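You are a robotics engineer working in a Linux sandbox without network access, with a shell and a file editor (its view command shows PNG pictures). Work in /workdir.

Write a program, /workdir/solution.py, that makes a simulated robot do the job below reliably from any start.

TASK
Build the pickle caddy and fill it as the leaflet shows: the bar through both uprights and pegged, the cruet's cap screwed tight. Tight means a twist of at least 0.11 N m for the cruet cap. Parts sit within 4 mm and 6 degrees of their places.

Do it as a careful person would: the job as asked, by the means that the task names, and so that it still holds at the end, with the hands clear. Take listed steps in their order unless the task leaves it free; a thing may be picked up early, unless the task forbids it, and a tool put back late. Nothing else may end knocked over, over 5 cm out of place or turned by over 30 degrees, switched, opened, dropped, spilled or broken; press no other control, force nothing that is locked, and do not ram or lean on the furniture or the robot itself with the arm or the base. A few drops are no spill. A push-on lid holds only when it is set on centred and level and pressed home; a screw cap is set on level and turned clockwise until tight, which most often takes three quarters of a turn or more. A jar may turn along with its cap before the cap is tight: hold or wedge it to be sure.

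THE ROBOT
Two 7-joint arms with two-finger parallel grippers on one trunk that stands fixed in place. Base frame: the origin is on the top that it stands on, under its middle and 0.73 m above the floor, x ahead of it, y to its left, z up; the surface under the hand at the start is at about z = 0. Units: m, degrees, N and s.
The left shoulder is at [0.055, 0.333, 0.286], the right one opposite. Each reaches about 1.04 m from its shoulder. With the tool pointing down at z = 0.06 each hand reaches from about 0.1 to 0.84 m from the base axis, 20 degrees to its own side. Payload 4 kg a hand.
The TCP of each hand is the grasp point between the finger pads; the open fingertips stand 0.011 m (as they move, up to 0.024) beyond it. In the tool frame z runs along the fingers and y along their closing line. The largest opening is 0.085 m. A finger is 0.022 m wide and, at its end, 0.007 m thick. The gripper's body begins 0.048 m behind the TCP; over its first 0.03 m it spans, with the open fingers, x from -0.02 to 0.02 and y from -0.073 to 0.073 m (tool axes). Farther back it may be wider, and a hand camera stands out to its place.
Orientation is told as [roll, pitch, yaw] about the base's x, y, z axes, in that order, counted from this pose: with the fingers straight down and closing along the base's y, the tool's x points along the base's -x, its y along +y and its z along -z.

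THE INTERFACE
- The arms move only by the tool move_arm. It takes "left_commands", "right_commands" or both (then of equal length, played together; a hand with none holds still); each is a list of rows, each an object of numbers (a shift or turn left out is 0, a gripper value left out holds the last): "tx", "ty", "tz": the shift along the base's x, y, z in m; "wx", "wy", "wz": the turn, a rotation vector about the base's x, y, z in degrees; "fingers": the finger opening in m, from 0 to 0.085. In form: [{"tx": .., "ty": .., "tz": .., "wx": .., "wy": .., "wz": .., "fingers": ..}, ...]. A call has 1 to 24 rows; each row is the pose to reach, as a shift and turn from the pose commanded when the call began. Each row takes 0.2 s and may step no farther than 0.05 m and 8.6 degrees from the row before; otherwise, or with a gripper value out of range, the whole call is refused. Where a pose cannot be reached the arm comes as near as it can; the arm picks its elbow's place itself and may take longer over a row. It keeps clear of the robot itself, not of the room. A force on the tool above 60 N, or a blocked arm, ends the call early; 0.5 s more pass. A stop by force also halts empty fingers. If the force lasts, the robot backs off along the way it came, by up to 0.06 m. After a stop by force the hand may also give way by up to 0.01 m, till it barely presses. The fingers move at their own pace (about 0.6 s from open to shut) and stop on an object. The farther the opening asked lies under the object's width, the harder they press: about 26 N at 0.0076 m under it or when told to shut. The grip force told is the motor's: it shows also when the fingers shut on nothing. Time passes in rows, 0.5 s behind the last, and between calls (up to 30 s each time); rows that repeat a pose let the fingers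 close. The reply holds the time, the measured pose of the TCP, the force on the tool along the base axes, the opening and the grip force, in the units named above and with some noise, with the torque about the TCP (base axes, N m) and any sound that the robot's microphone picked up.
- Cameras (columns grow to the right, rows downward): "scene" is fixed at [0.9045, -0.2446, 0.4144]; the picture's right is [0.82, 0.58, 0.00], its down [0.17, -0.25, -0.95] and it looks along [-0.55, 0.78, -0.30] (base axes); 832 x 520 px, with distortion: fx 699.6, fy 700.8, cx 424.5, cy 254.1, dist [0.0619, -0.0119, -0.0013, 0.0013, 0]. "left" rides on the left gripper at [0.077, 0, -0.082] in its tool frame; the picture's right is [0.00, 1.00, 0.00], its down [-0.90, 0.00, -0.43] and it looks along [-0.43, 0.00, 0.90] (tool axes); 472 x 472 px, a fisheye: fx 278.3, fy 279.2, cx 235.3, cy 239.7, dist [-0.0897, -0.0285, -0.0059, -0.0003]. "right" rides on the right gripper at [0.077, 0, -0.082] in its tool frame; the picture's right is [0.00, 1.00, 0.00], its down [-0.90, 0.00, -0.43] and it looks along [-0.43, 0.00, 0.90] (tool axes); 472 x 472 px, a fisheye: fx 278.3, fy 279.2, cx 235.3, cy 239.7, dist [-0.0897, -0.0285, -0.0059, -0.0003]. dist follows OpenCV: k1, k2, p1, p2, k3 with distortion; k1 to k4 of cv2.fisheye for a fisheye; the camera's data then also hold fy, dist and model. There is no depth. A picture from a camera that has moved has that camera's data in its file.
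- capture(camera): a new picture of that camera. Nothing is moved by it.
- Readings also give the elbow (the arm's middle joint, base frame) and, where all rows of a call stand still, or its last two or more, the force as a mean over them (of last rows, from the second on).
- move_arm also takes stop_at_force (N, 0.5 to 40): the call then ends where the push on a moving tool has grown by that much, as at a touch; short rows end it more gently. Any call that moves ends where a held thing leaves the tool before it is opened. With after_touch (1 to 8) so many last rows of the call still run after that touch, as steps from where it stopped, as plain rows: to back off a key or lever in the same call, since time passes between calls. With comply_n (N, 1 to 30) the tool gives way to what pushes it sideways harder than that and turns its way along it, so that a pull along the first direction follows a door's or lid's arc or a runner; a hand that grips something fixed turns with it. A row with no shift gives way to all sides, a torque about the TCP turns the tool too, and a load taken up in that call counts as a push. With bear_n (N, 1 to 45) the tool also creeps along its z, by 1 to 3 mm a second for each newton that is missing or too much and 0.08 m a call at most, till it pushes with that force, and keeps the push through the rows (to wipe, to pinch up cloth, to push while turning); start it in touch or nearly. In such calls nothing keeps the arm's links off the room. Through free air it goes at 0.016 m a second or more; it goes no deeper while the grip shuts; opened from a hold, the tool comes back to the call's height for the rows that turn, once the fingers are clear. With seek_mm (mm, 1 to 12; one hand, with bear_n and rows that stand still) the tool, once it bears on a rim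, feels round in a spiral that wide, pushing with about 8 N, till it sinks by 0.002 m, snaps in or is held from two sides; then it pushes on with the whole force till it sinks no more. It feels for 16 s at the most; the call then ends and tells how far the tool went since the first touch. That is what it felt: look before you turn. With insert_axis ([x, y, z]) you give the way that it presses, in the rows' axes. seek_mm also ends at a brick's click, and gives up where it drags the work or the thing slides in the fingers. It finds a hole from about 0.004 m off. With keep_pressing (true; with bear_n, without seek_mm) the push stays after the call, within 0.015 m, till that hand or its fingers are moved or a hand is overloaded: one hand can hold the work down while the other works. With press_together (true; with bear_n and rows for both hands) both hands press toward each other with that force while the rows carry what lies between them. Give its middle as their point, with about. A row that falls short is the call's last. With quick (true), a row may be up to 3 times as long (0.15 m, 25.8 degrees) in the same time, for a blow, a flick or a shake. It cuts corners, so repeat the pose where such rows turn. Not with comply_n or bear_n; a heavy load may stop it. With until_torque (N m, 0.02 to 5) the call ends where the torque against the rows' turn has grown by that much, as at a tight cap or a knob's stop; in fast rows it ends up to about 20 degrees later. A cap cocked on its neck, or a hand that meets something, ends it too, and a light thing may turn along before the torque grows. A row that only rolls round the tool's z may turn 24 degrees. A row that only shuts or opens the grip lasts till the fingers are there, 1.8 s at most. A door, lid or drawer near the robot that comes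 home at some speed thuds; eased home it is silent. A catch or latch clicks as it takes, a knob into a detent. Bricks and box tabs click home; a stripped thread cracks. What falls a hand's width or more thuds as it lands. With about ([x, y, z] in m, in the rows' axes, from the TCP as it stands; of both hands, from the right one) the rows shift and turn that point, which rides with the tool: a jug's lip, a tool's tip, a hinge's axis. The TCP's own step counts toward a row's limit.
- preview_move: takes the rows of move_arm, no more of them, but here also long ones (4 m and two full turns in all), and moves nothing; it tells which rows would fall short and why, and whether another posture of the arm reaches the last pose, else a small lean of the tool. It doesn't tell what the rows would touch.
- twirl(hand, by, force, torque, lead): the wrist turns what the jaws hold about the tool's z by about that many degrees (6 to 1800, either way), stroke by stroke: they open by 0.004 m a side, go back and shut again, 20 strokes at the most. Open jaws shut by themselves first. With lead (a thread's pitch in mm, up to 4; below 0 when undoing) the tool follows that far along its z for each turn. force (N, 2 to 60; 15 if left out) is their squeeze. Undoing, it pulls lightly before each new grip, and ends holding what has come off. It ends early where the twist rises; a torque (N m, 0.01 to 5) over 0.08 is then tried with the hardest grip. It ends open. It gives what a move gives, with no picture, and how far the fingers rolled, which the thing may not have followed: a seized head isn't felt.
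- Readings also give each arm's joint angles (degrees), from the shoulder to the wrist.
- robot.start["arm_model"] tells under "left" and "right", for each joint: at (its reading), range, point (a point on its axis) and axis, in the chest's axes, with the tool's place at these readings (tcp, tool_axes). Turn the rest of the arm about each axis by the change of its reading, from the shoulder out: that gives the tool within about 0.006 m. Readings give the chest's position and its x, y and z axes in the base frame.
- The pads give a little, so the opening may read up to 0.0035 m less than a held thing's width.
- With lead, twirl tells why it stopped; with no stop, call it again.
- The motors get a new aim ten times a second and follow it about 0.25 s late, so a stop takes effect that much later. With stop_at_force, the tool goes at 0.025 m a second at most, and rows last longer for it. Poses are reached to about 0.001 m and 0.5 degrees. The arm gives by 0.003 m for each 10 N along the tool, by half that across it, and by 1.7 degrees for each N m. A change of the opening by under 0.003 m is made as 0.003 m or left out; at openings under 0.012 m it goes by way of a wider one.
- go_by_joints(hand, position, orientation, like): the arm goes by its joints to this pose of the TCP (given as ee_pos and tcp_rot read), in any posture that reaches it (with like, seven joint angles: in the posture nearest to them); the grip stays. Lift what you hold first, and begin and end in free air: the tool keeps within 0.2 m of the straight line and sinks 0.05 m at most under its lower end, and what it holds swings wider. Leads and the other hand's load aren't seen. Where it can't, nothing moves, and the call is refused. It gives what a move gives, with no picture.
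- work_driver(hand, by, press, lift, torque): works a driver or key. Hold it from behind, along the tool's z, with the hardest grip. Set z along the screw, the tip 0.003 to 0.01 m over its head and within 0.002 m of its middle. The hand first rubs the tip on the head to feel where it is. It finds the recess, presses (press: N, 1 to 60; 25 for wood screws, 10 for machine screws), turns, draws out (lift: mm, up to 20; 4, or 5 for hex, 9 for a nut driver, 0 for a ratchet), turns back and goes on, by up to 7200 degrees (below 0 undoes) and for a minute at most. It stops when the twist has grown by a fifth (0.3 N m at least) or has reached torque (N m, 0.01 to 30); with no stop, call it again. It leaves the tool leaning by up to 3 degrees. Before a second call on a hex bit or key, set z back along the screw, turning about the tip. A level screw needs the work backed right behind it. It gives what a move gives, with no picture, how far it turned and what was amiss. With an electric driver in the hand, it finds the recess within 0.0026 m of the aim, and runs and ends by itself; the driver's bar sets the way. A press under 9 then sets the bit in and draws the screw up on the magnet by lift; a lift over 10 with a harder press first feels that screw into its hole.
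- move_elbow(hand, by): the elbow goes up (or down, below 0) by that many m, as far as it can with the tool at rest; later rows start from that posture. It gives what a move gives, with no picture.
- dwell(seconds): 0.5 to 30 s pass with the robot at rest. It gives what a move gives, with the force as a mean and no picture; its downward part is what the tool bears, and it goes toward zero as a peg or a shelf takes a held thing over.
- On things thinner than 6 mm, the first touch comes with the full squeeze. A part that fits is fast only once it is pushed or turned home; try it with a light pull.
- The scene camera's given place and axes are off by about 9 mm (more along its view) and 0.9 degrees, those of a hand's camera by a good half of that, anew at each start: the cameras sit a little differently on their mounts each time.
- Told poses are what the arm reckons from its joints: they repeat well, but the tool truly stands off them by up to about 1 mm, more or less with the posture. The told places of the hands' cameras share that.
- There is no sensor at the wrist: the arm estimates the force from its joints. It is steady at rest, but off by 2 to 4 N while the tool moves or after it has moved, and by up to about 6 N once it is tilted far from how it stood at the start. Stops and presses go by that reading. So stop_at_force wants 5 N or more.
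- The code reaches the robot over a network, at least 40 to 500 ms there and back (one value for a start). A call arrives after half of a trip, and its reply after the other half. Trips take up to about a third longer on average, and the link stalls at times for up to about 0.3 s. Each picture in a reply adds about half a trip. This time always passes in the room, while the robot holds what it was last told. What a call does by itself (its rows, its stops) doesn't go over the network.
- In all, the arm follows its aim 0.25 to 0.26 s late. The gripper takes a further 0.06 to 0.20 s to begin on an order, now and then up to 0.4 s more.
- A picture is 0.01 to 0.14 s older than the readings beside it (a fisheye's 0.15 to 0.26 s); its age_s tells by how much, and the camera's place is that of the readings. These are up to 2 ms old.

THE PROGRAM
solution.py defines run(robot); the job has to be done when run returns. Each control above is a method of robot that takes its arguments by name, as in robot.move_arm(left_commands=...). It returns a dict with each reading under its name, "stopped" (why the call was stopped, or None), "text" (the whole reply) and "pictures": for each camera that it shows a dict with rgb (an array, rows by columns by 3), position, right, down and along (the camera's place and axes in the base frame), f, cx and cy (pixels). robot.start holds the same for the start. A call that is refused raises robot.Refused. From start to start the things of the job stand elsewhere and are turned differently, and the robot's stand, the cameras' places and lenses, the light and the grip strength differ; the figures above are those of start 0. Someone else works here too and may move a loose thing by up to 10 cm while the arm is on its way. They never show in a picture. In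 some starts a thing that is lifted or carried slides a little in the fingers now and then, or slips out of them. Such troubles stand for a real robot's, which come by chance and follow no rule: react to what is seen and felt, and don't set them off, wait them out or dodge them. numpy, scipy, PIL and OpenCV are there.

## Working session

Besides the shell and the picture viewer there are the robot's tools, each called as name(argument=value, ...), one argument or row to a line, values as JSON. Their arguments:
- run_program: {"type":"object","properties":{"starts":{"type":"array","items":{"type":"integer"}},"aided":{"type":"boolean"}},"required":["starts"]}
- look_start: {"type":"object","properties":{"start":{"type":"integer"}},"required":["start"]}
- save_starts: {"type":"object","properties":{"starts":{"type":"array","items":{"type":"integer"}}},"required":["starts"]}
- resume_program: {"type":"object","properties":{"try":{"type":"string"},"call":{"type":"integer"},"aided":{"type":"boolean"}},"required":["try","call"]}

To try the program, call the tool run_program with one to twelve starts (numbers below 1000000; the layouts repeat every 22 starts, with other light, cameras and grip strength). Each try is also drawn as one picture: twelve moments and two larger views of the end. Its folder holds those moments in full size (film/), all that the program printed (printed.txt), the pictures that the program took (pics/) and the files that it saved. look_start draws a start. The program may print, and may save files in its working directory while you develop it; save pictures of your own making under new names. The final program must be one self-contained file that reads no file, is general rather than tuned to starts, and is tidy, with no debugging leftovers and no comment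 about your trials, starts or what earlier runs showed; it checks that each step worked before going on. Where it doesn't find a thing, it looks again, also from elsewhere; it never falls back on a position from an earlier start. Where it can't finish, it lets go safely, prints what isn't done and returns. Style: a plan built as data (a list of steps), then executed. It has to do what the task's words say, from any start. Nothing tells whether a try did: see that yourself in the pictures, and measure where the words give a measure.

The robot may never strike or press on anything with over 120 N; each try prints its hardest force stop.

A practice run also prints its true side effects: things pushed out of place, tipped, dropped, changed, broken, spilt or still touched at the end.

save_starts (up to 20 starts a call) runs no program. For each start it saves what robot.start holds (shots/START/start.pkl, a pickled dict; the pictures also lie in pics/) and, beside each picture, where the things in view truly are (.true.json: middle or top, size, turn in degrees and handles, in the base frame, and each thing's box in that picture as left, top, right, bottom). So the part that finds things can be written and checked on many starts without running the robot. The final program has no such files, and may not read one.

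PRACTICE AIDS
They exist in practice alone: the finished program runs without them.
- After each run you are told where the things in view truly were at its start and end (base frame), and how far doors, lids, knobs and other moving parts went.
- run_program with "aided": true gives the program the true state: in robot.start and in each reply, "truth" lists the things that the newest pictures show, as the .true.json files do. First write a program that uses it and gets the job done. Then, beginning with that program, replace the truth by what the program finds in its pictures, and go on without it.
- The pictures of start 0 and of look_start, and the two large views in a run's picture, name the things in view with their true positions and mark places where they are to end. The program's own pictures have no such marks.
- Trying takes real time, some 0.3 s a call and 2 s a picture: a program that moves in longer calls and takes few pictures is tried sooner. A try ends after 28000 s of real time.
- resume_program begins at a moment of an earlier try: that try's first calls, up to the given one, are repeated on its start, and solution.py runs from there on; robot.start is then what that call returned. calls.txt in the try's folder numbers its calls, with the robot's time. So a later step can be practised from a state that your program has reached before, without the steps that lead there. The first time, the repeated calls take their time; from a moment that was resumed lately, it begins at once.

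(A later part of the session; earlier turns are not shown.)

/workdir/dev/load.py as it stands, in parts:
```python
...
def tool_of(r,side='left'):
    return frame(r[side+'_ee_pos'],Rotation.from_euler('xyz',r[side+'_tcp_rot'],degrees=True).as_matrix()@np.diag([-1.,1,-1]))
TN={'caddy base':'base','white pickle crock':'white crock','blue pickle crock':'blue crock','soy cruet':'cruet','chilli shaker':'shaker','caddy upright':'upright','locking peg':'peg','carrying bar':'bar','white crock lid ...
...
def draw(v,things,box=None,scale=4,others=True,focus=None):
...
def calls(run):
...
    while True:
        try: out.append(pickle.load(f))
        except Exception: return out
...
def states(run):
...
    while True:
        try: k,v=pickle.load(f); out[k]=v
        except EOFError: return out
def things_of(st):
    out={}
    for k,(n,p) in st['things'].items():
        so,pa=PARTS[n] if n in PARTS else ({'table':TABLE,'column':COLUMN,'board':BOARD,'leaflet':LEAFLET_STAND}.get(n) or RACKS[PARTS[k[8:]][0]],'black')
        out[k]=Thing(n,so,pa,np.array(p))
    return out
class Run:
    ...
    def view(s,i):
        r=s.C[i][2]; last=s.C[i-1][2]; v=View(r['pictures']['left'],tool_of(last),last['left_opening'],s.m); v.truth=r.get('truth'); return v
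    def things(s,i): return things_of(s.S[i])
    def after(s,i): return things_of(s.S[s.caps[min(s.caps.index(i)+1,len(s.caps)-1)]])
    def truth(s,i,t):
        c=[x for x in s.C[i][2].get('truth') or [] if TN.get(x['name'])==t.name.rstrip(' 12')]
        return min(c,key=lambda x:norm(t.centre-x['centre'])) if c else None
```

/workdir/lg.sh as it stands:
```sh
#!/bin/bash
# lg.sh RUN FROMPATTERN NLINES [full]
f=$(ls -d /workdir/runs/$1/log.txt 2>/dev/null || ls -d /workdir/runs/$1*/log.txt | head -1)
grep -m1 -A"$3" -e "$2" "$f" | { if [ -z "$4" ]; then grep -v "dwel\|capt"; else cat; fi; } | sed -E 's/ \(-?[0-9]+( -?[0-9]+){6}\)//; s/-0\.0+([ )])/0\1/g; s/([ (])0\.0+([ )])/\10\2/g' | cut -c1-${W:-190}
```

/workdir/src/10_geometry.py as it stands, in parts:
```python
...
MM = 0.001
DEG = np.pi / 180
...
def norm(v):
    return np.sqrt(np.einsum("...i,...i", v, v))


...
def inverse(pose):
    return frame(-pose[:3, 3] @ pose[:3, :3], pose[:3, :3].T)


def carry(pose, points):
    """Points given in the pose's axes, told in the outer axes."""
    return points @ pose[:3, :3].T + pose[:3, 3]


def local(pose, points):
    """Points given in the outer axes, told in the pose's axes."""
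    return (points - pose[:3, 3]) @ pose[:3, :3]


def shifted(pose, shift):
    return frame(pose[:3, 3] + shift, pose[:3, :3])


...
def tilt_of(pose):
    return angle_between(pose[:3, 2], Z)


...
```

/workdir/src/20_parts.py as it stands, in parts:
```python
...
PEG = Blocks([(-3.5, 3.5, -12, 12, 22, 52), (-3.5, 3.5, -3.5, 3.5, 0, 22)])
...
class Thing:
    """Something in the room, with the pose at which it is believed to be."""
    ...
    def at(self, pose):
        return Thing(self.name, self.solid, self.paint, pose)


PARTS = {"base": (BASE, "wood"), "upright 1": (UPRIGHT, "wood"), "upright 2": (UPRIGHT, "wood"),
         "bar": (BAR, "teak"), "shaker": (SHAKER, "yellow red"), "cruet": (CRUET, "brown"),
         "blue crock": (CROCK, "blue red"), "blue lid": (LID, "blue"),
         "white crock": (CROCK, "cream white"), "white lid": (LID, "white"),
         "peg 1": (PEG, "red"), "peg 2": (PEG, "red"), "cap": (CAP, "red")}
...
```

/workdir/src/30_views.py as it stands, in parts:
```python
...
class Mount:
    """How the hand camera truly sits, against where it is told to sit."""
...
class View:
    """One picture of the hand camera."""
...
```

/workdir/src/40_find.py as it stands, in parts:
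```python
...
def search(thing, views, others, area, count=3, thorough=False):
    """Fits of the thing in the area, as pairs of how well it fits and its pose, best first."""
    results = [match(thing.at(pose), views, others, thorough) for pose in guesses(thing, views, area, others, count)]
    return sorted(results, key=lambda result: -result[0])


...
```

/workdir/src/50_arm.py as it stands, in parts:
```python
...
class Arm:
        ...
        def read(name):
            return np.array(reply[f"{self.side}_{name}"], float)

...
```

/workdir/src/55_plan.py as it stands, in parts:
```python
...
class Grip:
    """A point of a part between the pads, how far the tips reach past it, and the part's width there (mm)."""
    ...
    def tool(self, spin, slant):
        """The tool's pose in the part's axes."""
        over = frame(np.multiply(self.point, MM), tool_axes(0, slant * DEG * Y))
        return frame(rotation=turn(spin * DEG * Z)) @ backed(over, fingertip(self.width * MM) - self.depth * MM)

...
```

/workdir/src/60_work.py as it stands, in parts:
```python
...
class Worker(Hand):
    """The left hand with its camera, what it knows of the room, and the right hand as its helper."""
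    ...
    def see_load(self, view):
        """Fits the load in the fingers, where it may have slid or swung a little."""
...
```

```bash
cd /workdir && W=200 ./lg.sh 024_start14 "==== STEP bar" 190
```

```text
==== STEP bar call 447 t761
FIND_STRAYS set()
  #448 move 11  t766 (267.7 647.5 159.6) (0.1 -0.1 -170.2) F(0.8 -1.3 1.8) T(0.04 0 0.00) op43.1 
  #451 move 14  t771 (268.7 647.5 159.6) (0.2 0.1 -70.1) F(1.0 -0.3 1.6) T(0.02 -0.06 0.02) op43.1 
LOCATE 0.63 bar (267.8 648.0 20.0) T0.0 err(-0.2 1.0 0) trueT0 yawerr-0.1 sc(63 63 74) cpu1
SET_RIGHT bar
TAKE bar cost6.6 grip[35, 0, 0] tilt0 roll-37>33
  #454 move 8  t778 (267.3 613.1 89.0) (-0.2 0 -90.1) F(0.3 -0.6 3.1) T(-0.03 -0.14 0.06) op34.3 
  #457 move 1  t782 (267.6 612.7 79.4) (0.1 0.2 -90.2) F(0.2 -0.5 1.5) T(0.05 -0.03 0.03) op34.3 
  #458 move 8 stop_a=8 t784 (268.4 613.1 40.0) (0.1 0.1 -90.1) F(0.2 -0.5 1.2) T(0.03 -0.19 0.01) op34.3 
  #459 move 1  t785 (268.4 612.9 40.2) (0 -0.3 -89.7) F(0.6 -0.5 1.1) T(-0.02 -0.06 -0.05) op16.1 
TAKE bar (268.0 648.2 20.0) T0.0 err(0 1.2 0) trueT0 yawerr-0.1 sc(87 68) cpu1
  #460 move 5  t787 (268.1 613.4 64.1) (0 -0.3 -89.7) F(-0.1 -0.1 0.9) T(-0.03 -0.03 0.01) op16.1 
  #461 move 18  t792 (291.2 488.6 64.4) (0 0.2 179.8) F(-0.7 1.5 0.4) T(-0.33 -0.15 0.06) op16.1 
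SEE_LOAD 0.83 bar (324.1 488.9 44.4) T0.4 err(-0.9 -0.1 0.4) trueT0 yawerr-0.2 inhand(32.8 -0.4 20.0)(-0.3 0 -57.3) sc(83 83) cpu0
  #464 move 1  t794 (292.9 487.2 60.0) (-0.1 -0.6 179.9) F(0.2 -0.1 -0.8) T(0.04 -0.07 -0.06) op16.1 
  #465 move 13 stop_a=7 t798 (292.5 487.7 40.2) (0.3 -0.3 179.9) F(-0.2 -0.4 2.4) T(-0.06 -0.12 -0.04) op16.1 ["stopped in row 13 (left hand): the force on the tool changed by as much as was asked; th
  #466 move 1  t799 (292.5 487.7 40.1) (0.3 -0.3 180.0) F(0.3 -0.2 2.0) T(-0.08 -0.11 -0.04) op25.3 
  #467 move 4  t801 (293.4 487.6 90.3) (0.2 -0.1 179.9) F(0.4 -0.6 1.1) T(-0.02 -0.08 -0.05) op25.3 
  #468 move 3  t803 (325.6 488.5 160.1) (-0.2 -0.1 170.2) F(-0.4 -0.1 0.9) T(-0.04 -0.17 0.01) op25.3 
  #471 move 14  t808 (325.1 487.5 160.1) (0 0.2 -90.2) F(0.7 -1.5 0.6) T(0.03 -0.05 -0.01) op25.3 
LOCATE 0.70 bar (326.2 488.2 20.0) T0.0 err(0.2 0.2 0) trueT0 yawerr0.0 sc(70 69 75) cpu0
TAKE bar cost9.9 grip[24, 0, 0] tilt10 roll27>-153
  #474 move 12  t814 (314.1 488.3 88.6) (0 -9.8 179.8) F(0 -0.4 2.8) T(-0.06 -0.16 -0.07) op34.1 
  #477 move 1  t816 (312.6 487.6 78.5) (0.2 -10.3 -180.0) F(0.4 -1.6 1.7) T(0.09 -0.16 -0.11) op34.1 
  #478 move 8 stop_a=8 t819 (306.0 488.4 39.1) (0 -9.9 -179.9) F(-2.1 -1.1 0.8) T(0.06 -0.40 -0.10) op34.1 
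  #479 move 1  t820 (305.6 488.4 39.3) (0 -9.9 -180.0) F(-1.9 -0.7 1.1) T(0 -0.41 -0.10) op16.1 
TAKE bar (326.0 487.9 20.0) T0.0 err(0 -0.1 0) trueT0 yawerr0 sc(88 71) cpu1
  #480 move 4  t822 (306.0 488.3 63.8) (0 -9.8 -180.0) F(-1.1 -0.2 0.1) T(-0.11 -0.31 0.08) op16.1 
  #481 move 24  t828 (620.7 649.5 215.4) (0.1 -10.1 -23.4) F(0.1 0 -0.5) T(-0.10 -0.09 0.22) op16.1 
  #482 move 8  t830 (662.8 718.8 162.1) (-0.2 -10.1 6.7) F(1.0 0.2 0.5) T(-0.01 -0.02 0.05) op16.1 
SEE_BASE base (418.0 689.1 24.0) T0.0 err(0 0.1 0) trueT0 yawerr0 sc(87) cpu0
  #485 move 2  t833 (663.1 718.4 162.2) (-0.2 -10.1 7.2) F(1.1 1.0 0.3) T(-0.16 -0.04 0.07) op16.1 
SEE_BASE base (418.0 689.0 24.0) T0.0 err(0 0.0 0) trueT0 yawerr0.0 sc(87) cpu0
SEE_LOAD 0.60 bar (643.4 716.7 142.9) T0.2 err(1.4 0.7 -0.1) trueT0 yawerr0.1 inhand(22.6 0.8 15.6)(-9.9 0 -56.4) sc(54 31 33 60 17 22) cpu1
  #488 move 1  t837 (659.7 718.2 161.2) (0.3 -9.8 7.2) F(2.4 -0.7 0.2) T(0.07 0.20 0.13) op16.1 
  #489 move 1  t838 (657.6 717.1 162.2) (0.3 -9.8 7.2) F(1.6 0.1 0.6) T(-0.05 0.12 0.06) op16.1 
  #490 move 10 stop_a=6 t840 (638.3 715.9 162.0) (-0.2 -10.0 6.8) F(0.5 -0.5 0.7) T(0.12 -0.03 0.08) op16.1 
SEE_BASE base (417.9 689.1 24.0) T0.0 err(-0.1 0.1 0) trueT0 yawerr0 sc(86) cpu0
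ENTER_WINDOW True tip -77.3 sc(31 33 60 17 22 86) cpu1
  #493 move 23 stop_a=9 t847 (524.0 701.5 161.7) (-0.3 -10.0 7.3) F(2.9 -0.8 -1.7) T(0.19 0.11 0.10) op16.1 
SEE_BASE base (417.4 689.3 24.0) T0.0 err(-0.6 0.3 0) trueT0 yawerr-0.1 sc(74) cpu0
SLIDE_BAR tip 37.0 bar (504.8 699.7 142.5) T0.3 err(1.8 0.7 0.5) trueT0 yawerr0.2 sc(74) cpu0
  #496 move 1  t850 (524.4 701.3 161.5) (-0.3 -9.9 7.3) F(2.3 -1.1 0.3) T(0.14 0.17 0.08) op16.1 
  #497 move 1  t851 (524.4 701.3 161.6) (-0.3 -9.9 7.3) F(2.3 -1.2 0.9) T(0.15 0.20 0.10) op25.3 
  #498 move 4  t853 (515.4 700.9 210.8) (-0.3 -9.9 7.3) F(-0.1 -0.5 0) T(-0.09 -0.16 0.01) op25.3 
  #499 move 11  t856 (505.3 698.8 282.4) (0.1 0.1 -70.5) F(0.5 -0.8 -0.2) T(0 -0.05 -0.03) op25.3 
  #502 move 14  t861 (504.2 700.3 281.8) (-0.1 -0.3 -170.1) F(-1.5 -0.1 0.6) T(-0.07 -0.31 0.03) op25.3 
SEE_BASE base (417.9 689.0 24.0) T0.0 err(-0.1 0 0) trueT0 yawerr0.0 sc(92) cpu0
FIND_RESTING_BAR bar (507.9 699.6 142.0) T0.0 err(0.9 0.6 0) trueT0 yawerr0.2 seat(90.6 -0.5 130.0) sc(92 76 75 76) cpu1
TAKE bar cost0.1 grip[45.0, 0.0, 0.0] tilt0 roll34>41
  #505 move 4  t865 (463.2 693.7 211.5) (0 0.4 -172.8) F(-0.4 0.3 0.9) T(-0.10 -0.13 0.07) op34.1 
  #508 move 1  t868 (462.6 693.7 201.2) (0.2 -0.1 -172.7) F(0.8 0.1 0.8) T(-0.07 0.02 0) op34.1 
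  #509 move 8 stop_a=8 t870 (463.7 693.8 161.4) (-0.2 -0.3 -172.7) F(-0.5 -0.3 1.4) T(0.02 -0.20 -0.01) op34.1 
  #510 move 1  t872 (463.6 693.8 161.7) (-0.2 -0.2 -172.7) F(-0.3 -0.3 1.4) T(0.02 -0.12 0) op16.1 
TAKE bar (508.0 699.6 142.0) T0.0 err(1.0 0.6 0) trueT0 yawerr0.2 sc(82 79) cpu0
  #511 move 1  t873 (463.4 694.0 162.3) (-0.2 -0.3 -173.2) F(-0.2 -0.2 0.2) T(-0.01 -0.10 -0.03) op16.1 
  #512 move 9 stop_a=9 t875 (423.7 690.0 161.8) (-0.2 -0.2 -172.7) F(0.3 -0.3 0.3) T(0.01 -0.04 -0.09) op16.1 
SEE_BASE base (417.9 688.9 24.0) T0.0 err(-0.1 -0.1 0) trueT0 yawerr0 sc(83) cpu0
SLIDE_BAR tip 74.0 bar (468.4 695.5 142.0) T0.0 err(0.4 -0.5 0) trueT0 yawerr0.1 sc(83) cpu0
SEE_BASE base (417.9 688.9 24.0) T0.0 err(-0.1 -0.1 0) trueT0 yawerr0 sc(83) cpu0
SEE_LOAD 0.81 bar (469.1 696.1 142.0) T0.0 err(1.1 0.1 0) trueT0 yawerr-0.1 inhand(45.6 -0.6 19.5)(-0.2 -0.2 -57.3) sc(81 80) cpu0
  #517 move 1  t880 (419.5 688.7 162.7) (-0.2 -0.3 -172.7) F(0.4 0.5 1.5) T(-0.16 -0.04 -0.01) op16.1 
  #518 move 1  t881 (417.7 687.2 162.0) (-0.4 0.1 -172.8) F(0.3 0 0.4) T(-0.03 -0.03 0.09) op16.1 
  #519 move 10 stop_a=6 t883 (398.8 686.3 162.0) (0 0.0 -172.8) F(0.5 1.9 1.0) T(-0.37 -0.01 -0.06) op16.1 
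SEE_BASE base (417.9 688.8 24.0) T0.0 err(-0.1 -0.2 0) trueT0 yawerr0.0 sc(79) cpu0
ENTER_WINDOW True tip 98.4 sc(83 81 80 79) cpu0
  #522 move 6 stop_a=9 t887 (372.8 682.2 161.9) (-0.4 -0.2 -172.7) F(0.4 -0.5 1.0) T(-0.04 0.02 0) op16.1 
SEE_BASE base (418.0 688.7 24.0) T0.0 err(0 -0.3 0) trueT0 yawerr0 sc(84) cpu0
SLIDE_BAR tip 124.9 bar (418.1 688.7 142.1) T0.2 err(1.1 0.7 0.1) trueT0 yawerr0.0 sc(84) cpu0
  #525 move 1  t890 (373.0 682.2 161.9) (-0.4 -0.2 -172.7) F(0.5 -0.5 1.1) T(-0.01 0.04 0) op16.1 
  #526 move 1  t891 (373.0 682.2 161.8) (-0.4 -0.2 -172.7) F(0.5 -0.4 1.1) T(-0.03 0.03 0) op25.3 
  #527 move 4  t892 (372.7 681.9 212.3) (-0.4 -0.2 -172.8) F(0.8 -1.3 0.7) T(-0.01 0.05 -0.02) op25.3 
  #528 move 4  t894 (418.0 689.1 282.5) (-0.1 -0.2 -170.0) F(-0.2 0 -0.6) T(-0.13 -0.14 0.02) op25.3 
  #531 move 14  t900 (418.5 688.0 281.7) (0.5 -0.1 -69.9) F(0.7 -0.4 0.7) T(0.06 -0.08 -0.12) op25.3 
SEE_BASE base (417.9 689.0 24.0) T0.0 err(-0.1 0 0.0) trueT0 yawerr0 sc(91) cpu0
FIND_RESTING_BAR bar (417.1 688.4 142.0) T0.0 err(0.1 0.4 0) trueT0 yawerr0.2 seat(-0.9 -0.5 130.0) sc(91 76 77 76) cpu1
==== DONE bar t901
==== STEP peg 1 call 533 t901
FIND_STRAYS set()
  #534 move 8  t904 (466.0 910.0 132.2) (12.2 13.2 -68.4) F(1.4 -0.9 1.0) T(-0.04 0.05 -0.01) op25.3 
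  #537 move 6  t908 (489.1 910.4 131.5) (-12.4 13.1 -111.6) F(-0.8 -0.6 2.0) T(-0.08 -0.25 -0.22) op25.3 
LOCATE 0.82 peg 1 (478.2 936.8 38.0) T0.9 err(1.2 -0.2 0) trueT0 yawerr-0.5 sc(82 20 16 83) cpu0
TAKE peg 1 cost7.8 grip[0, 0, 45] tilt11 roll-38>35
  #540 move 3  t912 (477.9 924.4 124.4) (0 10.7 -90.5) F(0.5 -1.1 1.2) T(0.17 -0.04 0.05) op42.0 
  #543 move 1  t914 (478.7 924.0 113.9) (-0.3 11.2 -90.7) F(1.6 0.7 3.4) T(-0.26 0.06 0.02) op42.0 
  #544 move 8 stop_a=8 t916 (477.7 932.9 75.7) (-0.6 11.6 -90.7) F(0.2 0.9 1.9) T(-0.29 -0.12 -0.12) op42.0 
  #545 move 1  t918 (477.8 933.0 76.4) (-0.6 11.7 -90.2) F(0.6 0.2 3.4) T(-0.20 -0.02 -0.08) op24.0 
TAKE peg 1 (478.0 936.9 38.0) T1.4 err(1.0 -0.1 0) trueT0 yawerr-0.6 sc(77 81) cpu0
  #546 move 4  t920 (478.2 933.2 100.2) (-0.5 11.7 -90.2) F(0.4 -1.4 1.3) T(0.10 -0.14 -0.08) op24.0 
  #547 move 16  t924 (513.0 700.5 221.3) (-0.3 9.6 -173.1) F(1.3 -1.1 0.7) T(-0.07 0.09 0.02) op24.0 
SEE_BASE base (417.3 689.1 24.0) T0.0 err(-0.7 0.1 0) trueT0 yawerr-0.2 sc(89) cpu0
SEE_LOAD 0.68 peg 1 (510.3 700.7 174.6) T11.8 err(-4.7 -0.3 -8.4) trueT2 yawerr-0.5 inhand(-19.9 -0.4 70.0)(20.9 -0.2 -53.4) sc(23 33 37 21 52 8) cpu1
SEE_BAR bar (416.1 688.4 142.0) T0.0 err(-0.9 0.4 0) trueT0 yawerr0.2 seat(-1.3 -0.6 130.0) sc(76) cpu0
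  #550 move 4  t928 (508.5 698.9 229.5) (-0.3 21.5 -172.6) F(0.6 0.4 1.7) T(-0.08 -0.01 0.16) op24.0 
SEE_BASE base (417.7 688.9 24.0) T0.0 err(-0.3 -0.1 0) trueT0 yawerr-0.1 sc(81) cpu0
SEE_LOAD 0.65 peg 1 (515.9 700.4 183.5) T0.2 err(-2.1 0.4 -8.5) trueT10 yawerr0.0 inhand(-19.5 -0.1 70.2)(20.9 -0.2 -53.4) sc(65 64) cpu0
SEE_BAR bar (416.8 688.3 142.0) T0.0 err(-0.2 0.3 0) trueT0 yawerr0.2 seat(-1.0 -0.5 130.0) sc(77) cpu0
  #553 move 1  t931 (508.6 699.2 225.7) (-0.3 21.5 -172.6) F(1.4 0.1 0.7) T(-0.07 0.04 0.22) op24.0 
  #554 move 14 stop_a=7 t934 (509.9 700.3 212.9) (-0.4 21.7 -172.2) F(1.5 0.1 2.0) T(0.09 0.04 0.08) op24.0 ["stopped in row 12 (left hand): the force on the tool changed by as much as was asked; the 
  #555 move 8 stop_a=7 t936 (509.5 700.1 212.9) (-0.3 21.4 -172.2) F(3.1 1.0 2.7) T(-0.14 0.13 0.09) op24.0 ["stopped in row 5 (left hand): the force on the tool changed by as much as was asked; the c
  #556 move 2  t937 (509.0 699.6 230.6) (-0.1 21.0 -172.6) F(1.9 0.7 -1.1) T(-0.07 -0.01 0.11) op24.0 
SEE_BASE base (417.2 688.9 24.0) T0.0 err(-0.8 -0.1 0) trueT0 yawerr0 sc(83) cpu0
SEE_LOAD 0.64 peg 1 (515.5 700.8 183.6) T0.4 err(-2.5 -0.2 -8.4) trueT10 yawerr0 inhand(-19.9 -0.4 70.1)(20.9 -0.2 -53.4) sc(64 62) cpu0
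SEE_BAR bar (416.5 688.8 142.0) T0.0 err(-0.5 -0.2 0) trueT0 yawerr-0.1 seat(-0.8 0 130.0) sc(77) cpu0
  #559 move 1  t939 (509.0 699.4 225.4) (-0.2 21.2 -172.7) F(2.6 -0.4 -0.9) T(0.01 0.13 0.17) op24.0 
  #560 move 14 stop_a=7 t942 (509.2 699.1 213.1) (-0.3 21.4 -172.7) F(2.4 -0.2 0.8) T(0.03 0.16 0.26) op24.0 ["stopped in row 11 (left hand): the force on the tool changed by as much as was asked; the
  #561 move 8 stop_a=7 t944 (508.8 699.3 212.8) (-0.3 21.9 -172.8) F(1.9 -0.1 2.4) T(-0.05 0.08 0.16) op24.0 ["stopped in row 5 (left hand): the force on the tool changed by as much as was asked; the 
  #562 move 2  t945 (509.0 698.8 230.7) (0.2 20.7 -172.5) F(1.2 -0.6 1.7) T(-0.07 0.04 0.13) op24.0 
SEE_BASE base (417.3 688.6 24.0) T0.0 err(-0.7 -0.4 0) trueT0 yawerr0.1 sc(77) cpu0
SEE_LOAD 0.65 peg 1 (515.6 699.6 183.6) T0.8 err(-2.4 -0.4 -8.4) trueT9 yawerr-0.1 inhand(-19.7 -0.3 70.1)(20.9 -0.2 -53.4) sc(65 65) cpu0
SEE_BAR bar (417.2 688.8 142.0) T0.0 err(0.2 -0.2 0) trueT0 yawerr-0.2 seat(-0.1 0.2 130.0) sc(74) cpu0
  #565 move 1  t948 (511.3 699.6 225.0) (-0.2 21.6 -172.7) F(2.0 0.5 1.0) T(-0.16 0.12 0.15) op24.0 
  #566 move 14 stop_a=7 t951 (511.9 699.8 212.9) (-0.3 21.9 -172.8) F(1.2 0.5 2.6) T(-0.11 0.03 0.05) op24.0 ["stopped in row 12 (left hand): the force on the tool changed by as much as was asked; the
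  #567 move 8 stop_a=7 t953 (511.6 700.0 211.2) (-0.4 21.3 -172.9) F(2.7 0.5 1.4) T(-0.04 0.27 0.10) op24.0 ["stopped in row 5 (left hand): the force on the tool changed by as much as was asked; the c
INSERT height 10.7 sc(62 77 77 65 65 74) cpu2
  #568 move 4 bear_n=10 t954 (512.8 700.6 210.3) (-0.6 22.0 -173.1) F(2.6 -1.1 9.6) T(-0.03 0.07 0.16) op24.0 
  #569 move 1  t956 (511.5 700.5 210.8) (-0.4 21.4 -172.9) F(2.3 0.6 7.0) T(-0.08 0.16 0.15) op24.0 
  #570 move 1  t956 (511.1 700.4 211.0) (-0.4 21.2 -172.9) F(1.8 0 3.9) T(0.01 0.11 0.20) op24.0 
  #571 move 1  t957 (511.4 700.6 211.1) (-0.3 21.1 -172.9) F(1.6 -0.2 3.8) T(0.02 0.14 0.20) op24.0 
  #572 move 1  t959 (510.3 699.9 209.9) (-0.2 21.1 -172.9) F(1.2 0 0.5) T(0.03 0.04 0.19) op32.8 
  #573 move 4  t960 (492.3 697.4 257.0) (-0.3 21.2 -172.9) F(1.9 0.2 0.3) T(-0.13 -0.03 0.09) op32.8 
SEE_BASE base (417.8 689.2 24.0) T0.0 err(-0.2 0.2 0) trueT0 yawerr-0.1 sc(82) cpu0
IS_SEATED False peg 1 (517.1 700.9 154.0) T0.0 err(13.1 -1.1 -14.0) trueT120 yawerr-0.4 sc(8) cpu0
  #576 move 3  t964 (517.5 701.1 253.2) (-0.3 -0.2 -169.8) F(-0.4 0.5 0.1) T(-0.14 -0.20 -0.04) op32.8 
  #579 move 11  t968 (517.2 700.8 252.9) (0 0.1 -90.0) F(-1.6 1.4 0.4) T(-0.26 -0.42 0.08) op32.8 
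IS_SEATED False peg 1 (517.1 700.9 154.0) T0.0 err(13.1 -1.1 -14.0) trueT120 yawerr-0.4 sc(11) cpu0
!!!! TROUBLE the peg 1 does not sit in its seat
RECOVER 
  #582 move 3  t971 (516.7 700.6 282.8) (0 0.1 -90.1) F(0 0.7 0.1) T(-0.26 -0.17 -0.09) op32.8 
FIND_STRAYS set()
```

```bash
cd /workdir && sed -n 792,1045p runs/024_start14/log.txt | grep -v "dwel\|capt" | sed -E 's/ \(-?[0-9]+( -?[0-9]+){6}\)//' | cut -c1-230 | grep -v "^  #.*F(-\?[0-3]\.[0-9] -\?[0-3]\.[0-9] -\?[0-3]\.[0-9]).*op[0-9.]* $" | head -50; cat dev/show.py; cat dev/load.py
```

```text
!!!! TROUBLE the peg 1 does not sit in its seat
RECOVER 
FIND_STRAYS set()
LOCATE 0.20 peg 1 (517.1 700.9 154.0) T0.0 err(13.1 -1.1 -14.0) trueT120 yawerr-0.4 sc(20 10 10 20 8 7) cpu1
LOCATE 0.18 peg 1 (517.1 700.9 154.0) T0.0 err(13.1 -1.1 -14.0) trueT120 yawerr-0.4 sc(18 13 16 16 6 10) cpu0
LOCATE 0.18 peg 1 (164.9 756.6 26.0) T0.0 err(-339.1 54.6 -142.0) trueT120 yawerr42.2 sc(17 11 20 18 10 17) cpu0
LOCATE 0.20 peg 1 (164.9 756.6 26.0) T0.0 err(-339.1 54.6 -142.0) trueT120 yawerr42.2 sc(15 11 17 20 12 16) cpu0
!!!! TROUBLE the peg 1 is not to be seen
RECOVER 
FIND_STRAYS set()
LOCATE 0.19 peg 1 (164.9 756.6 26.0) T0.0 err(-339.1 54.6 -142.0) trueT120 yawerr42.2 sc(15 11 17 19 13 16) cpu0
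LOCATE 0.17 peg 1 (164.9 756.6 26.0) T0.0 err(-339.1 54.6 -142.0) trueT120 yawerr42.2 sc(14 10 16 17 12 16) cpu1
LOCATE 0.08 peg 1 (569.7 623.0 26.0) T0.1 err(65.7 -79.0 -142.0) trueT120 yawerr84.6 sc(7 8 6 8) cpu0
LOCATE 0.09 peg 1 (569.7 623.0 26.0) T0.1 err(65.7 -79.0 -142.0) trueT120 yawerr84.6 sc(9 7 5 7) cpu0
!!!! TROUBLE the peg 1 is not to be seen
RECOVER 
FIND_STRAYS {'peg 1'}
LOCATE 0.07 peg 1 (569.7 623.0 26.0) T0.1 err(65.7 -79.0 -142.0) trueT120 yawerr84.6 sc(7 5 5 8) cpu0
LOCATE 0.09 peg 1 (569.7 623.0 26.0) T0.1 err(65.7 -79.0 -142.0) trueT120 yawerr84.6 sc(9 6 5 8) cpu0
LOCATE 0.09 peg 1 (569.7 623.0 26.0) T0.1 err(65.7 -79.0 -142.0) trueT120 yawerr84.6 sc(9 5 5 9) cpu0
LOCATE 0.21 peg 1 (166.0 759.2 26.0) T0.0 err(-338.0 57.2 -142.0) trueT120 yawerr86.8 sc(16 9 20 21 13 14) cpu1
LOCATE 0.20 peg 1 (163.4 758.2 26.0) T0.0 err(-340.6 56.2 -142.0) trueT120 yawerr87.4 sc(13 13 23 20 9 13) cpu1
!!!! TROUBLE the peg 1 is not to be seen
RECOVER 
FIND_STRAYS {'peg 1'}
LOCATE 0.20 peg 1 (162.9 759.5 26.0) T0.0 err(-341.1 57.5 -142.0) trueT120 yawerr89.8 sc(15 16 21 19 11 15) cpu1
LOCATE 0.20 peg 1 (163.1 759.2 26.0) T0.0 err(-340.9 57.2 -142.0) trueT120 yawerr88.3 sc(19 17 21 20 12 17) cpu1
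LOCATE 0.20 peg 1 (162.9 759.6 26.0) T0.1 err(-341.1 57.6 -142.0) trueT120 yawerr88.1 sc(17 17 24 19 10 17) cpu0
LOCATE 0.22 peg 1 (163.3 759.2 26.0) T0.0 err(-340.7 57.2 -142.0) trueT120 yawerr89.3 sc(20 16 19 22 14 16) cpu0
LOCATE 0.20 peg 1 (163.3 759.2 26.0) T0.0 err(-340.7 57.2 -142.0) trueT120 yawerr89.3 sc(16 16 18 14 10 17) cpu1
!!!! TROUBLE the peg 1 is not to be seen
==== FAILED peg 1 t1297
RECOVER 
"""show.py RUN CALL[,CALL..] [names] [box]: pictures with the believed outlines -> /tmp/a.png"""
from load import *
R=Run(sys.argv[1]); ims=[]; names=sys.argv[3].split(',') if len(sys.argv)>3 and sys.argv[3] else None; box=int(sys.argv[4]) if len(sys.argv)>4 else None
ids=[int(x) for x in sys.argv[2].split(',')]
for i in ids:
    i=min(R.caps,key=lambda c:abs(c-i)); v=R.view(i); T=R.after(i) if os.environ.get('AFTER') else R.things(i)
    ts=[T[n] for n in names if n in T] if names else [t for k,t in T.items() if k in PARTS]
    sc=max(1,round(470/box)) if box else (2 if len(ids)<2 else 1)
    ims.append(draw(v,ts,box=box,scale=sc))
while len(ims)>3 and len(ims)%3: ims.append(0*ims[0])
cv2.imwrite('/tmp/a.png',np.vstack([np.hstack(ims[k:k+3]) for k in range(0,len(ims),3)])[...,::-1])
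import glob,pickle,sys,json,time,os
sys.path.insert(0,'/workdir/dev')
from v import sheet,grid
exec(''.join(open(f).read() for f in sorted(glob.glob('/workdir/src/[0-9]*.py'))))
def tool_of(r,side='left'):
    return frame(r[side+'_ee_pos'],Rotation.from_euler('xyz',r[side+'_tcp_rot'],degrees=True).as_matrix()@np.diag([-1.,1,-1]))
TN={'caddy base':'base','white pickle crock':'white crock','blue pickle crock':'blue crock','soy cruet':'cruet','chilli shaker':'shaker','caddy upright':'upright','locking peg':'peg','carrying bar':'bar','white crock lid':'white lid','blue crock lid':'blue lid','cruet cap':'cap','pickle caddy leaflet':'leaflet','black board':'board'}
def truths(lists):
    T={}
    for L in lists:
        for t in L or []:
            if t['name'] in TN: T[(TN[t['name']],round(t['centre'][1],1) if TN[t['name']] in('upright','peg') else 0)]=t
    out={}
    for (n,_),t in sorted(T.items()):
        if n in('upright','peg'): n=n+(' 2' if n+' 1' in out else ' 1')
        out[n]=t
    return out
def true_thing(n,t):
    s,p=PARTS[n]; R=turn(Z*t['yaw']*DEG)
    return Thing(n,s,p,frame(np.array(t['centre'])-R@s.middle,R))
def survey_data(s):
    d=pickle.load(open(glob.glob(f'/workdir/runs/007_start{s}/log.pkl')[0],'rb')); m=Mount()
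    V=[View(l['pic'],tool_of(l['read']),l['read']['left_opening'],m) for l in d['log']]
    return V,m,truths([d['start']['truth']]+[l['truth'] for l in d['log']])
SURV=[1,2,3,4,6,7,9,10,11,12,13,17]
def draw(v,things,box=None,scale=4,others=True,focus=None):
    im=cv2.resize(v.rgb,None,fx=scale,fy=scale,interpolation=cv2.INTER_CUBIC)
    for t in things:
        o=Outline(v,t,[x for x in things if x is not t] if others else [])
        if len(o):
            for p,r in zip(v.pixels(carry(t.pose,o.points)),o.rim): cv2.circle(im,tuple(np.rint((p+0.5)*scale-0.5).astype(int)),1,(0,255,0) if r else (0,255,255),-1)
    if box:
        c=v.pixels(things[0].centre if focus is None else focus)*scale; h=box*scale//2
        im=cv2.copyMakeBorder(im,2*h,2*h,2*h,2*h,0); c=np.clip(c,-h,472*scale+h).astype(int)+2*h
        im=im[c[1]-h:c[1]+h,c[0]-h:c[0]+h]
    return im
def calls(run):
    f=open(sorted(glob.glob(f'/workdir/runs/{run}*/calls.pkl'))[0],'rb'); out=[]
    while True:
        try: out.append(pickle.load(f))
        except Exception: return out
def run_views(run,m=None,cam='left'):
    m=m or Mount(); V={}; last=None
    for i,(n,kw,r) in enumerate(calls(run)):
        if isinstance(r,str): continue
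        if 'left_ee_pos' in r: last=r
        if n=='capture' and kw['camera']==cam:
            V[i]=View(r['pictures'][cam],tool_of(last,cam),last[cam+'_opening'],m); V[i].truth=r.get('truth')
    return V,m
def states(run):
    f=open(sorted(glob.glob(f'/workdir/runs/{run}*/states.pkl'))[0],'rb'); out={}
    while True:
        try: k,v=pickle.load(f); out[k]=v
        except EOFError: return out
def things_of(st):
    out={}
    for k,(n,p) in st['things'].items():
        so,pa=PARTS[n] if n in PARTS else ({'table':TABLE,'column':COLUMN,'board':BOARD,'leaflet':LEAFLET_STAND}.get(n) or RACKS[PARTS[k[8:]][0]],'black')
        out[k]=Thing(n,so,pa,np.array(p))
    return out
class Run:
    def __init__(s,run):
        s.C=calls(run); s.S=states(run); s.m=Mount(); s.caps=[i for i,c in enumerate(s.C) if c[0]=='capture']; s.m.offset=s.S[s.caps[-1]]['mount']
    def view(s,i):
        r=s.C[i][2]; last=s.C[i-1][2]; v=View(r['pictures']['left'],tool_of(last),last['left_opening'],s.m); v.truth=r.get('truth'); return v
    def things(s,i): return things_of(s.S[i])
    def after(s,i): return things_of(s.S[s.caps[min(s.caps.index(i)+1,len(s.caps)-1)]])
    def truth(s,i,t):
        c=[x for x in s.C[i][2].get('truth') or [] if TN.get(x['name'])==t.name.rstrip(' 12')]
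        return min(c,key=lambda x:norm(t.centre-x['centre'])) if c else None
```

```bash
cd /workdir/dev && cat > sl.py <<'E'
from load import *
ims=[]
for run,ids,name in (('024_start5',(560,565,570,573),'peg 2'),('024_start14',(549,552),'peg 1')):
    R=Run(run)
    for i in ids:
        i=min(R.caps,key=lambda c:abs(c-i)); v=R.view(i)
        ims.append(draw(v,[R.things(i)[name]],box=150,scale=3))
        T=R.after(i); st=R.S[R.caps[R.caps.index(i)+1]]
        t=T[name].at(v.tool@st['in_hand'])
        ims.append(draw(v,[t],box=150,scale=3,focus=R.things(i)[name].centre))
cv2.imwrite('/tmp/a.png',np.vstack([np.hstack(ims[k:k+4]) for k in range(0,len(ims),4)])[...,::-1])
E
python3 sl.py; grep -n "#5[89][0-9]\|#6[0-9][0-9]\|#7" ../runs/024_start14/log.txt | grep -v "dwel\|capt" | grep "heard\|stopped\|reach" | cut -c1-260 | head; python3 - <<'E'
from load import *
C=calls('024_start14'); last=None
for i,(n,kw,r) in enumerate(C):
    if n=='capture' and i>570:
        u=[(t['centre'],t['tilt']) for t in r.get('truth') or [] if t['name'] in('caddy upright',) and t['centre'][0]<0.4]
        if u and u!=last: print(i,u); last=u
E
```

```text
575 [([0.339, 0.677, 0.108], 11)]
```

View /tmp/a.png

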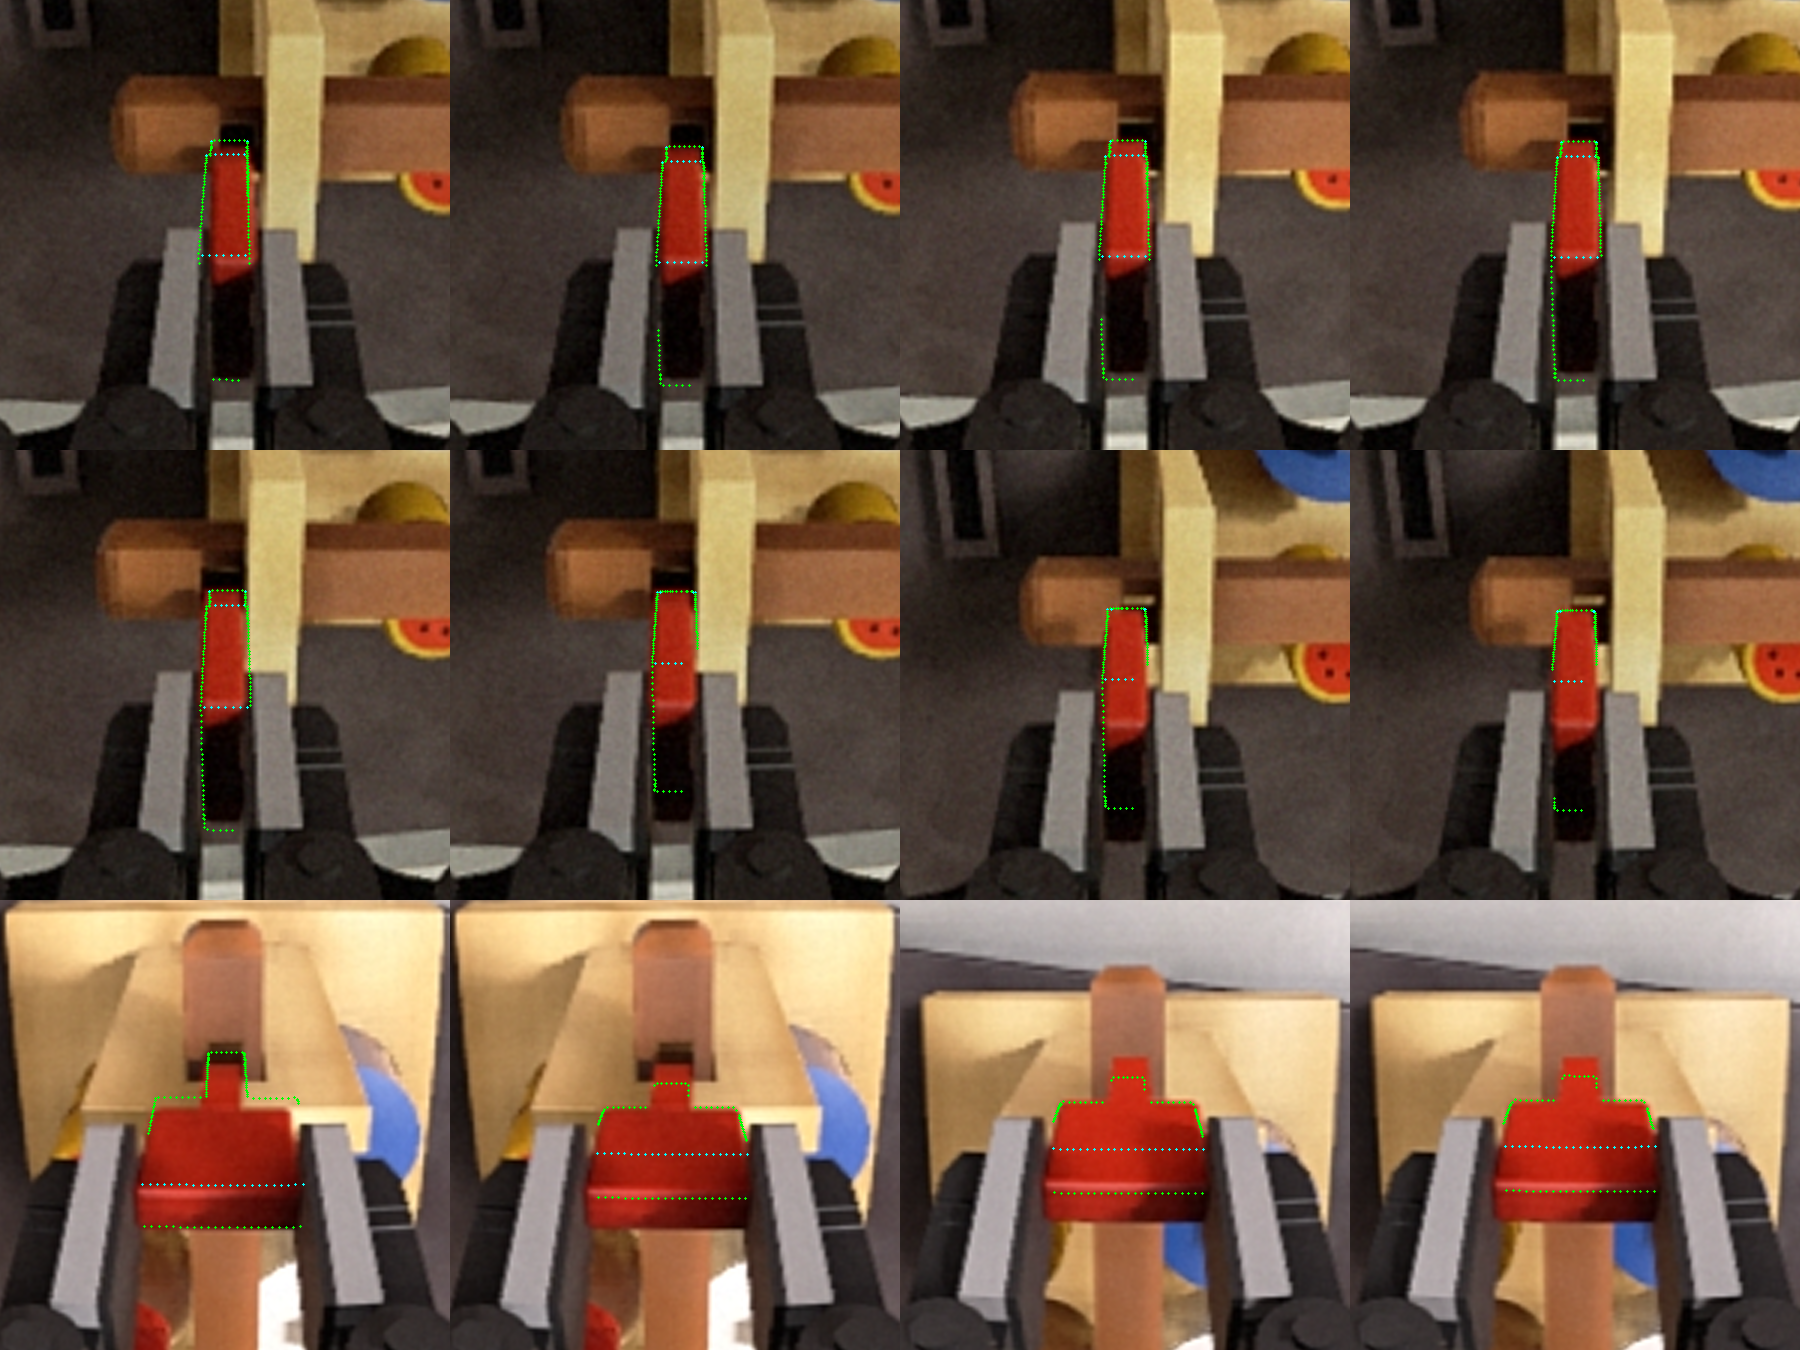

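```bash
cd /workdir/dev && python3 - <<'E'
from load import *
C=calls('024_start14'); last=None
for i,(n,kw,r) in enumerate(C):
    if n=='capture' and i>525 and i<582:
        u=[(t['name'][:12],t['centre'],t['tilt']) for t in r.get('truth') or [] if t['name'] in('caddy upright','carrying bar','locking peg')]
        if u!=last: print(i,u); last=u
E
```

```text
530 [('caddy uprigh', [0.328, 0.677, 0.091], 2), ('locking peg', [0.478, 0.357, 0.038], 0), ('caddy uprigh', [0.506, 0.699, 0.091], 0), ('locking peg', [0.477, 0.937, 0.038], 0), ('carrying bar', [0.417, 0.688, 0.142], 0)]
549 [('caddy uprigh', [0.328, 0.677, 0.091], 2), ('locking peg', [0.478, 0.357, 0.038], 0), ('caddy uprigh', [0.505, 0.699, 0.091], 0), ('locking peg', [0.515, 0.701, 0.183], 2), ('carrying bar', [0.417, 0.688, 0.142], 0)]
552 [('caddy uprigh', [0.328, 0.677, 0.091], 2), ('locking peg', [0.478, 0.357, 0.038], 0), ('caddy uprigh', [0.505, 0.699, 0.091], 0), ('locking peg', [0.518, 0.7, 0.192], 10), ('carrying bar', [0.417, 0.688, 0.142], 0)]
558 [('caddy uprigh', [0.33, 0.678, 0.091], 0), ('locking peg', [0.478, 0.357, 0.038], 0), ('caddy uprigh', [0.506, 0.699, 0.091], 0), ('locking peg', [0.518, 0.701, 0.192], 10), ('carrying bar', [0.417, 0.689, 0.142], 0)]
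564 [('caddy uprigh', [0.33, 0.677, 0.091], 0), ('locking peg', [0.478, 0.357, 0.038], 0), ('caddy uprigh', [0.506, 0.699, 0.091], 0), ('locking peg', [0.518, 0.7, 0.192], 9), ('carrying bar', [0.417, 0.689, 0.142], 0)]
575 [('caddy uprigh', [0.339, 0.677, 0.108], 11), ('locking peg', [0.478, 0.357, 0.038], 0), ('caddy uprigh', [0.507, 0.7, 0.091], 2), ('locking peg', [0.504, 0.702, 0.168], 120), ('carrying bar', [0.422, 0.689, 0.151], 6)]
```

```bash
cd /workdir/dev && cat > slides.py <<'E'
from load import *
import re
out=[]
for d in sorted(glob.glob('/workdir/runs/02[34]_start*')):
    run=os.path.basename(d)
    f=open(d+'/calls.pkl','rb'); C=[]
    while True:
        try: c=pickle.load(f)
        except Exception: break
        if c[0]=='capture': c[2]['pictures']=None
        C.append(c)
    f=open(d+'/states.pkl','rb'); S={}
    while True:
        try: k,v=pickle.load(f); S[k]=v
        except EOFError: break
    caps=[i for i,c in enumerate(C) if c[0]=='capture']; prev=None; n=0
    for a,i in enumerate(caps):
        st=S[i]
        if not st['load']: prev=None; continue
        name=st['load']; tool=tool_of(C[i-1][2]); so=PARTS[name][0]
        bel=carry(tool@st['in_hand'],so.middle)
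        def tr(i,p):
            c=[x for x in C[i][2].get('truth') or [] if TN.get(x['name'])==name.rstrip(' 12')]
            return min(c,key=lambda x:norm(p-x['centre'])) if c else None
        t=tr(i,bel)
        if prev is None:
            t0=tr(caps[a-1],carry(st['taken_from'],so.middle))
            if t0 is None or t is None: continue
            prev=(st['in_hand'],1); n+=1
            e0=carry(st['taken_from'],so.middle)-t0['centre']
            d1=(np.array(t['centre'])-bel)*1000
            out.append((run,i,name,d1,local(tool,np.array(t['centre']))*1000-carry(st['in_hand'],so.middle)*1000,t['tilt'],tilt_of(tool@st['in_hand'])/DEG,180-tilt_of(tool)/DEG,tilt_of(st['taken_from'])/DEG))
pickle.dump(out,open('/tmp/slides.pkl','wb'))
print(len(out))
for o in out:
    if norm(o[3])>2.8 or (abs(o[5]-o[6])>3.5 and o[8]<2): print(o[0],o[1],o[2],'world',np.round(o[3],1),'tool',np.round(o[4],1),'trueT',o[5],'belT %.0f lean %.0f fromT %.0f'%o[6:])
E
python3 slides.py
```

```text
367
023_start12 269 cap world [ 1.9  1.5 -3.7] tool [-2.4 -0.3  3.7] trueT 91 belT 91 lean 0 fromT 132
023_start12 289 cap world [ 5.1 -0.8 -2. ] tool [1.8 4.9 2. ] trueT 133 belT 0 lean 0 fromT 0
023_start2 51 upright 1 world [ -4.8  43.6 -22.2] tool [43.8 -0.6 22.2] trueT 39 belT 0 lean 0 fromT 0
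023_start3 101 white crock world [ 0.3  1.  -6.2] tool [1.  0.1 6.2] trueT 4 belT 0 lean 0 fromT 25
023_start5 148 blue crock world [ 1.9 -2.1 -3.3] tool [0.6 0.1 4.3] trueT 2 belT 0 lean 32 fromT 23
023_start6 452 shaker world [ 0.3 -0.1  0.1] tool [ 0.3  0.1 -0.1] trueT 180 belT 1 lean 0 fromT 0
023_start8 506 bar world [ 2.6 -0.8 -0.9] tool [2.7 0.4 0.9] trueT 1 belT 0 lean 0 fromT 1
024_start11 51 upright 1 world [ 0.2 -0.3 -4.7] tool [-0.3  0.2  4.7] trueT 1 belT 0 lean 0 fromT 0
024_start16 378 shaker world [ -0.6   0.1 -15.2] tool [-0.6 -0.1 15.2] trueT 1 belT 0 lean 0 fromT 0
024_start16 431 bar world [-0.6 -0.5 -3. ] tool [ 0.6 -0.5  3. ] trueT 2 belT 1 lean 0 fromT 0
024_start5 612 peg 2 world [14.2 16.2 -0.8] tool [21.6  0.1  0.8] trueT 90 belT 90 lean 0 fromT 90
024_start5 632 peg 2 world [-17.7  14.4   0.2] tool [22.8 -0.3 -0.1] trueT 90 belT 90 lean 1 fromT 90
```

```bash
cd /workdir/dev && cat > mkloads.py <<'E'
from load import *
out=[]
for d in sorted(glob.glob('/workdir/runs/02[34]_start*')):
    run=os.path.basename(d); R=Run(run); caps=R.caps; first=None
    for a,i in enumerate(caps[:-1]):
        st=R.S[i]
        if not st['load']: first=None; continue
        name=st['load']; so=PARTS[name][0]
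        if first is None: first=st['in_hand']; k=0
        if name in st['seats']: continue
        last=R.C[i-1][2]; tool=tool_of(last); th=Thing(name,*PARTS[name],tool@first); t=R.truth(i,th)
        k+=1
        if t is None or (k>1 and so is not PEG) or k>4: continue
        out.append(dict(run=run,i=i,name=name,pic=R.C[i][2]['pictures']['left'],tool=tool,op=last['left_opening'],mount=R.m.offset,st=st,first=first,truth=t))
pickle.dump(out,open('/tmp/loads.pkl','wb')); print(len(out))
E
python3 mkloads.py; cat > tl.py <<'E'
"""tl.py VARIANTFILE slides nameregex: offline test of see_load"""
from load import *
import re,multiprocessing as mp,collections
if sys.argv[1]!='-': exec(open(sys.argv[1]).read())
D=[d for d in pickle.load(open('/tmp/loads.pkl','rb')) if re.search(sys.argv[3] if len(sys.argv)>3 else '.',d['name'])]
def one(a):
    k,s=a; d=D[k]; w=Worker.__new__(Worker); w.mount=Mount(); w.mount.offset=d['mount']; w.things=things_of(d['st']); w.load=w.things[d['name']]; w.grip=Grip(*d['st']['grip'])
    v=View(d['pic'],d['tool'],d['op'],w.mount); p0=d['tool']@d['first']; w.load.pose=shifted(p0,s*MM*Z); w.in_hand=w.as_taken=inverse(d['tool'])@w.load.pose
    t0=time.process_time(); sc=w.see_load(v); e=(w.load.centre-d['truth']['centre'])*1000; e0=(carry(p0,w.load.solid.middle)-d['truth']['centre'])*1000
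    return d['run'],d['i'],d['name'],s,sc,e,tilt_of(w.load.pose)/DEG-d['truth']['tilt'],e0,time.process_time()-t0
S=[float(x) for x in sys.argv[2].split(',')]
with mp.Pool(2) as P: Rr=P.map(one,[(k,s) for s in S for k in range(len(D))],chunksize=4)
for s in S:
    by=collections.defaultdict(list)
    for r in Rr:
        if r[3]==s and abs(r[6])<60: by[r[2].split()[-1] if r[2][-1] not in '12' else r[2][:-2]].append(r)
    print('slide',s,' '.join('%s %d/%d(%.1f)'%(n,sum(norm(r[5][:2])>2.6 or abs(r[5][2])>3.5 or abs(r[6])>3.5 for r in L),len(L),np.median([norm(r[5][:2]) for r in L])) for n,L in by.items()),'cpu %.2f'%np.mean([r[8] for r in Rr if r[3]==s]))
    if s==0 or os.environ.get('V'):
        for L in by.values():
            for r in L:
                if norm(r[5][:2])>2.6 or abs(r[5][2])>3.5 or abs(r[6])>3.5: print('   ',r[0],r[1],r[2],r[4] if r[4] is None else '%.2f'%r[4],np.round(r[5],1),'dT%.0f'%r[6],'prior',np.round(r[7],1))
E
time python3 tl.py - 0,5,10,16
```

```text
371
Still running in the background as job /tmp/bash_jobs.1000/25b9fb50d8f8 (pid 6632).
```

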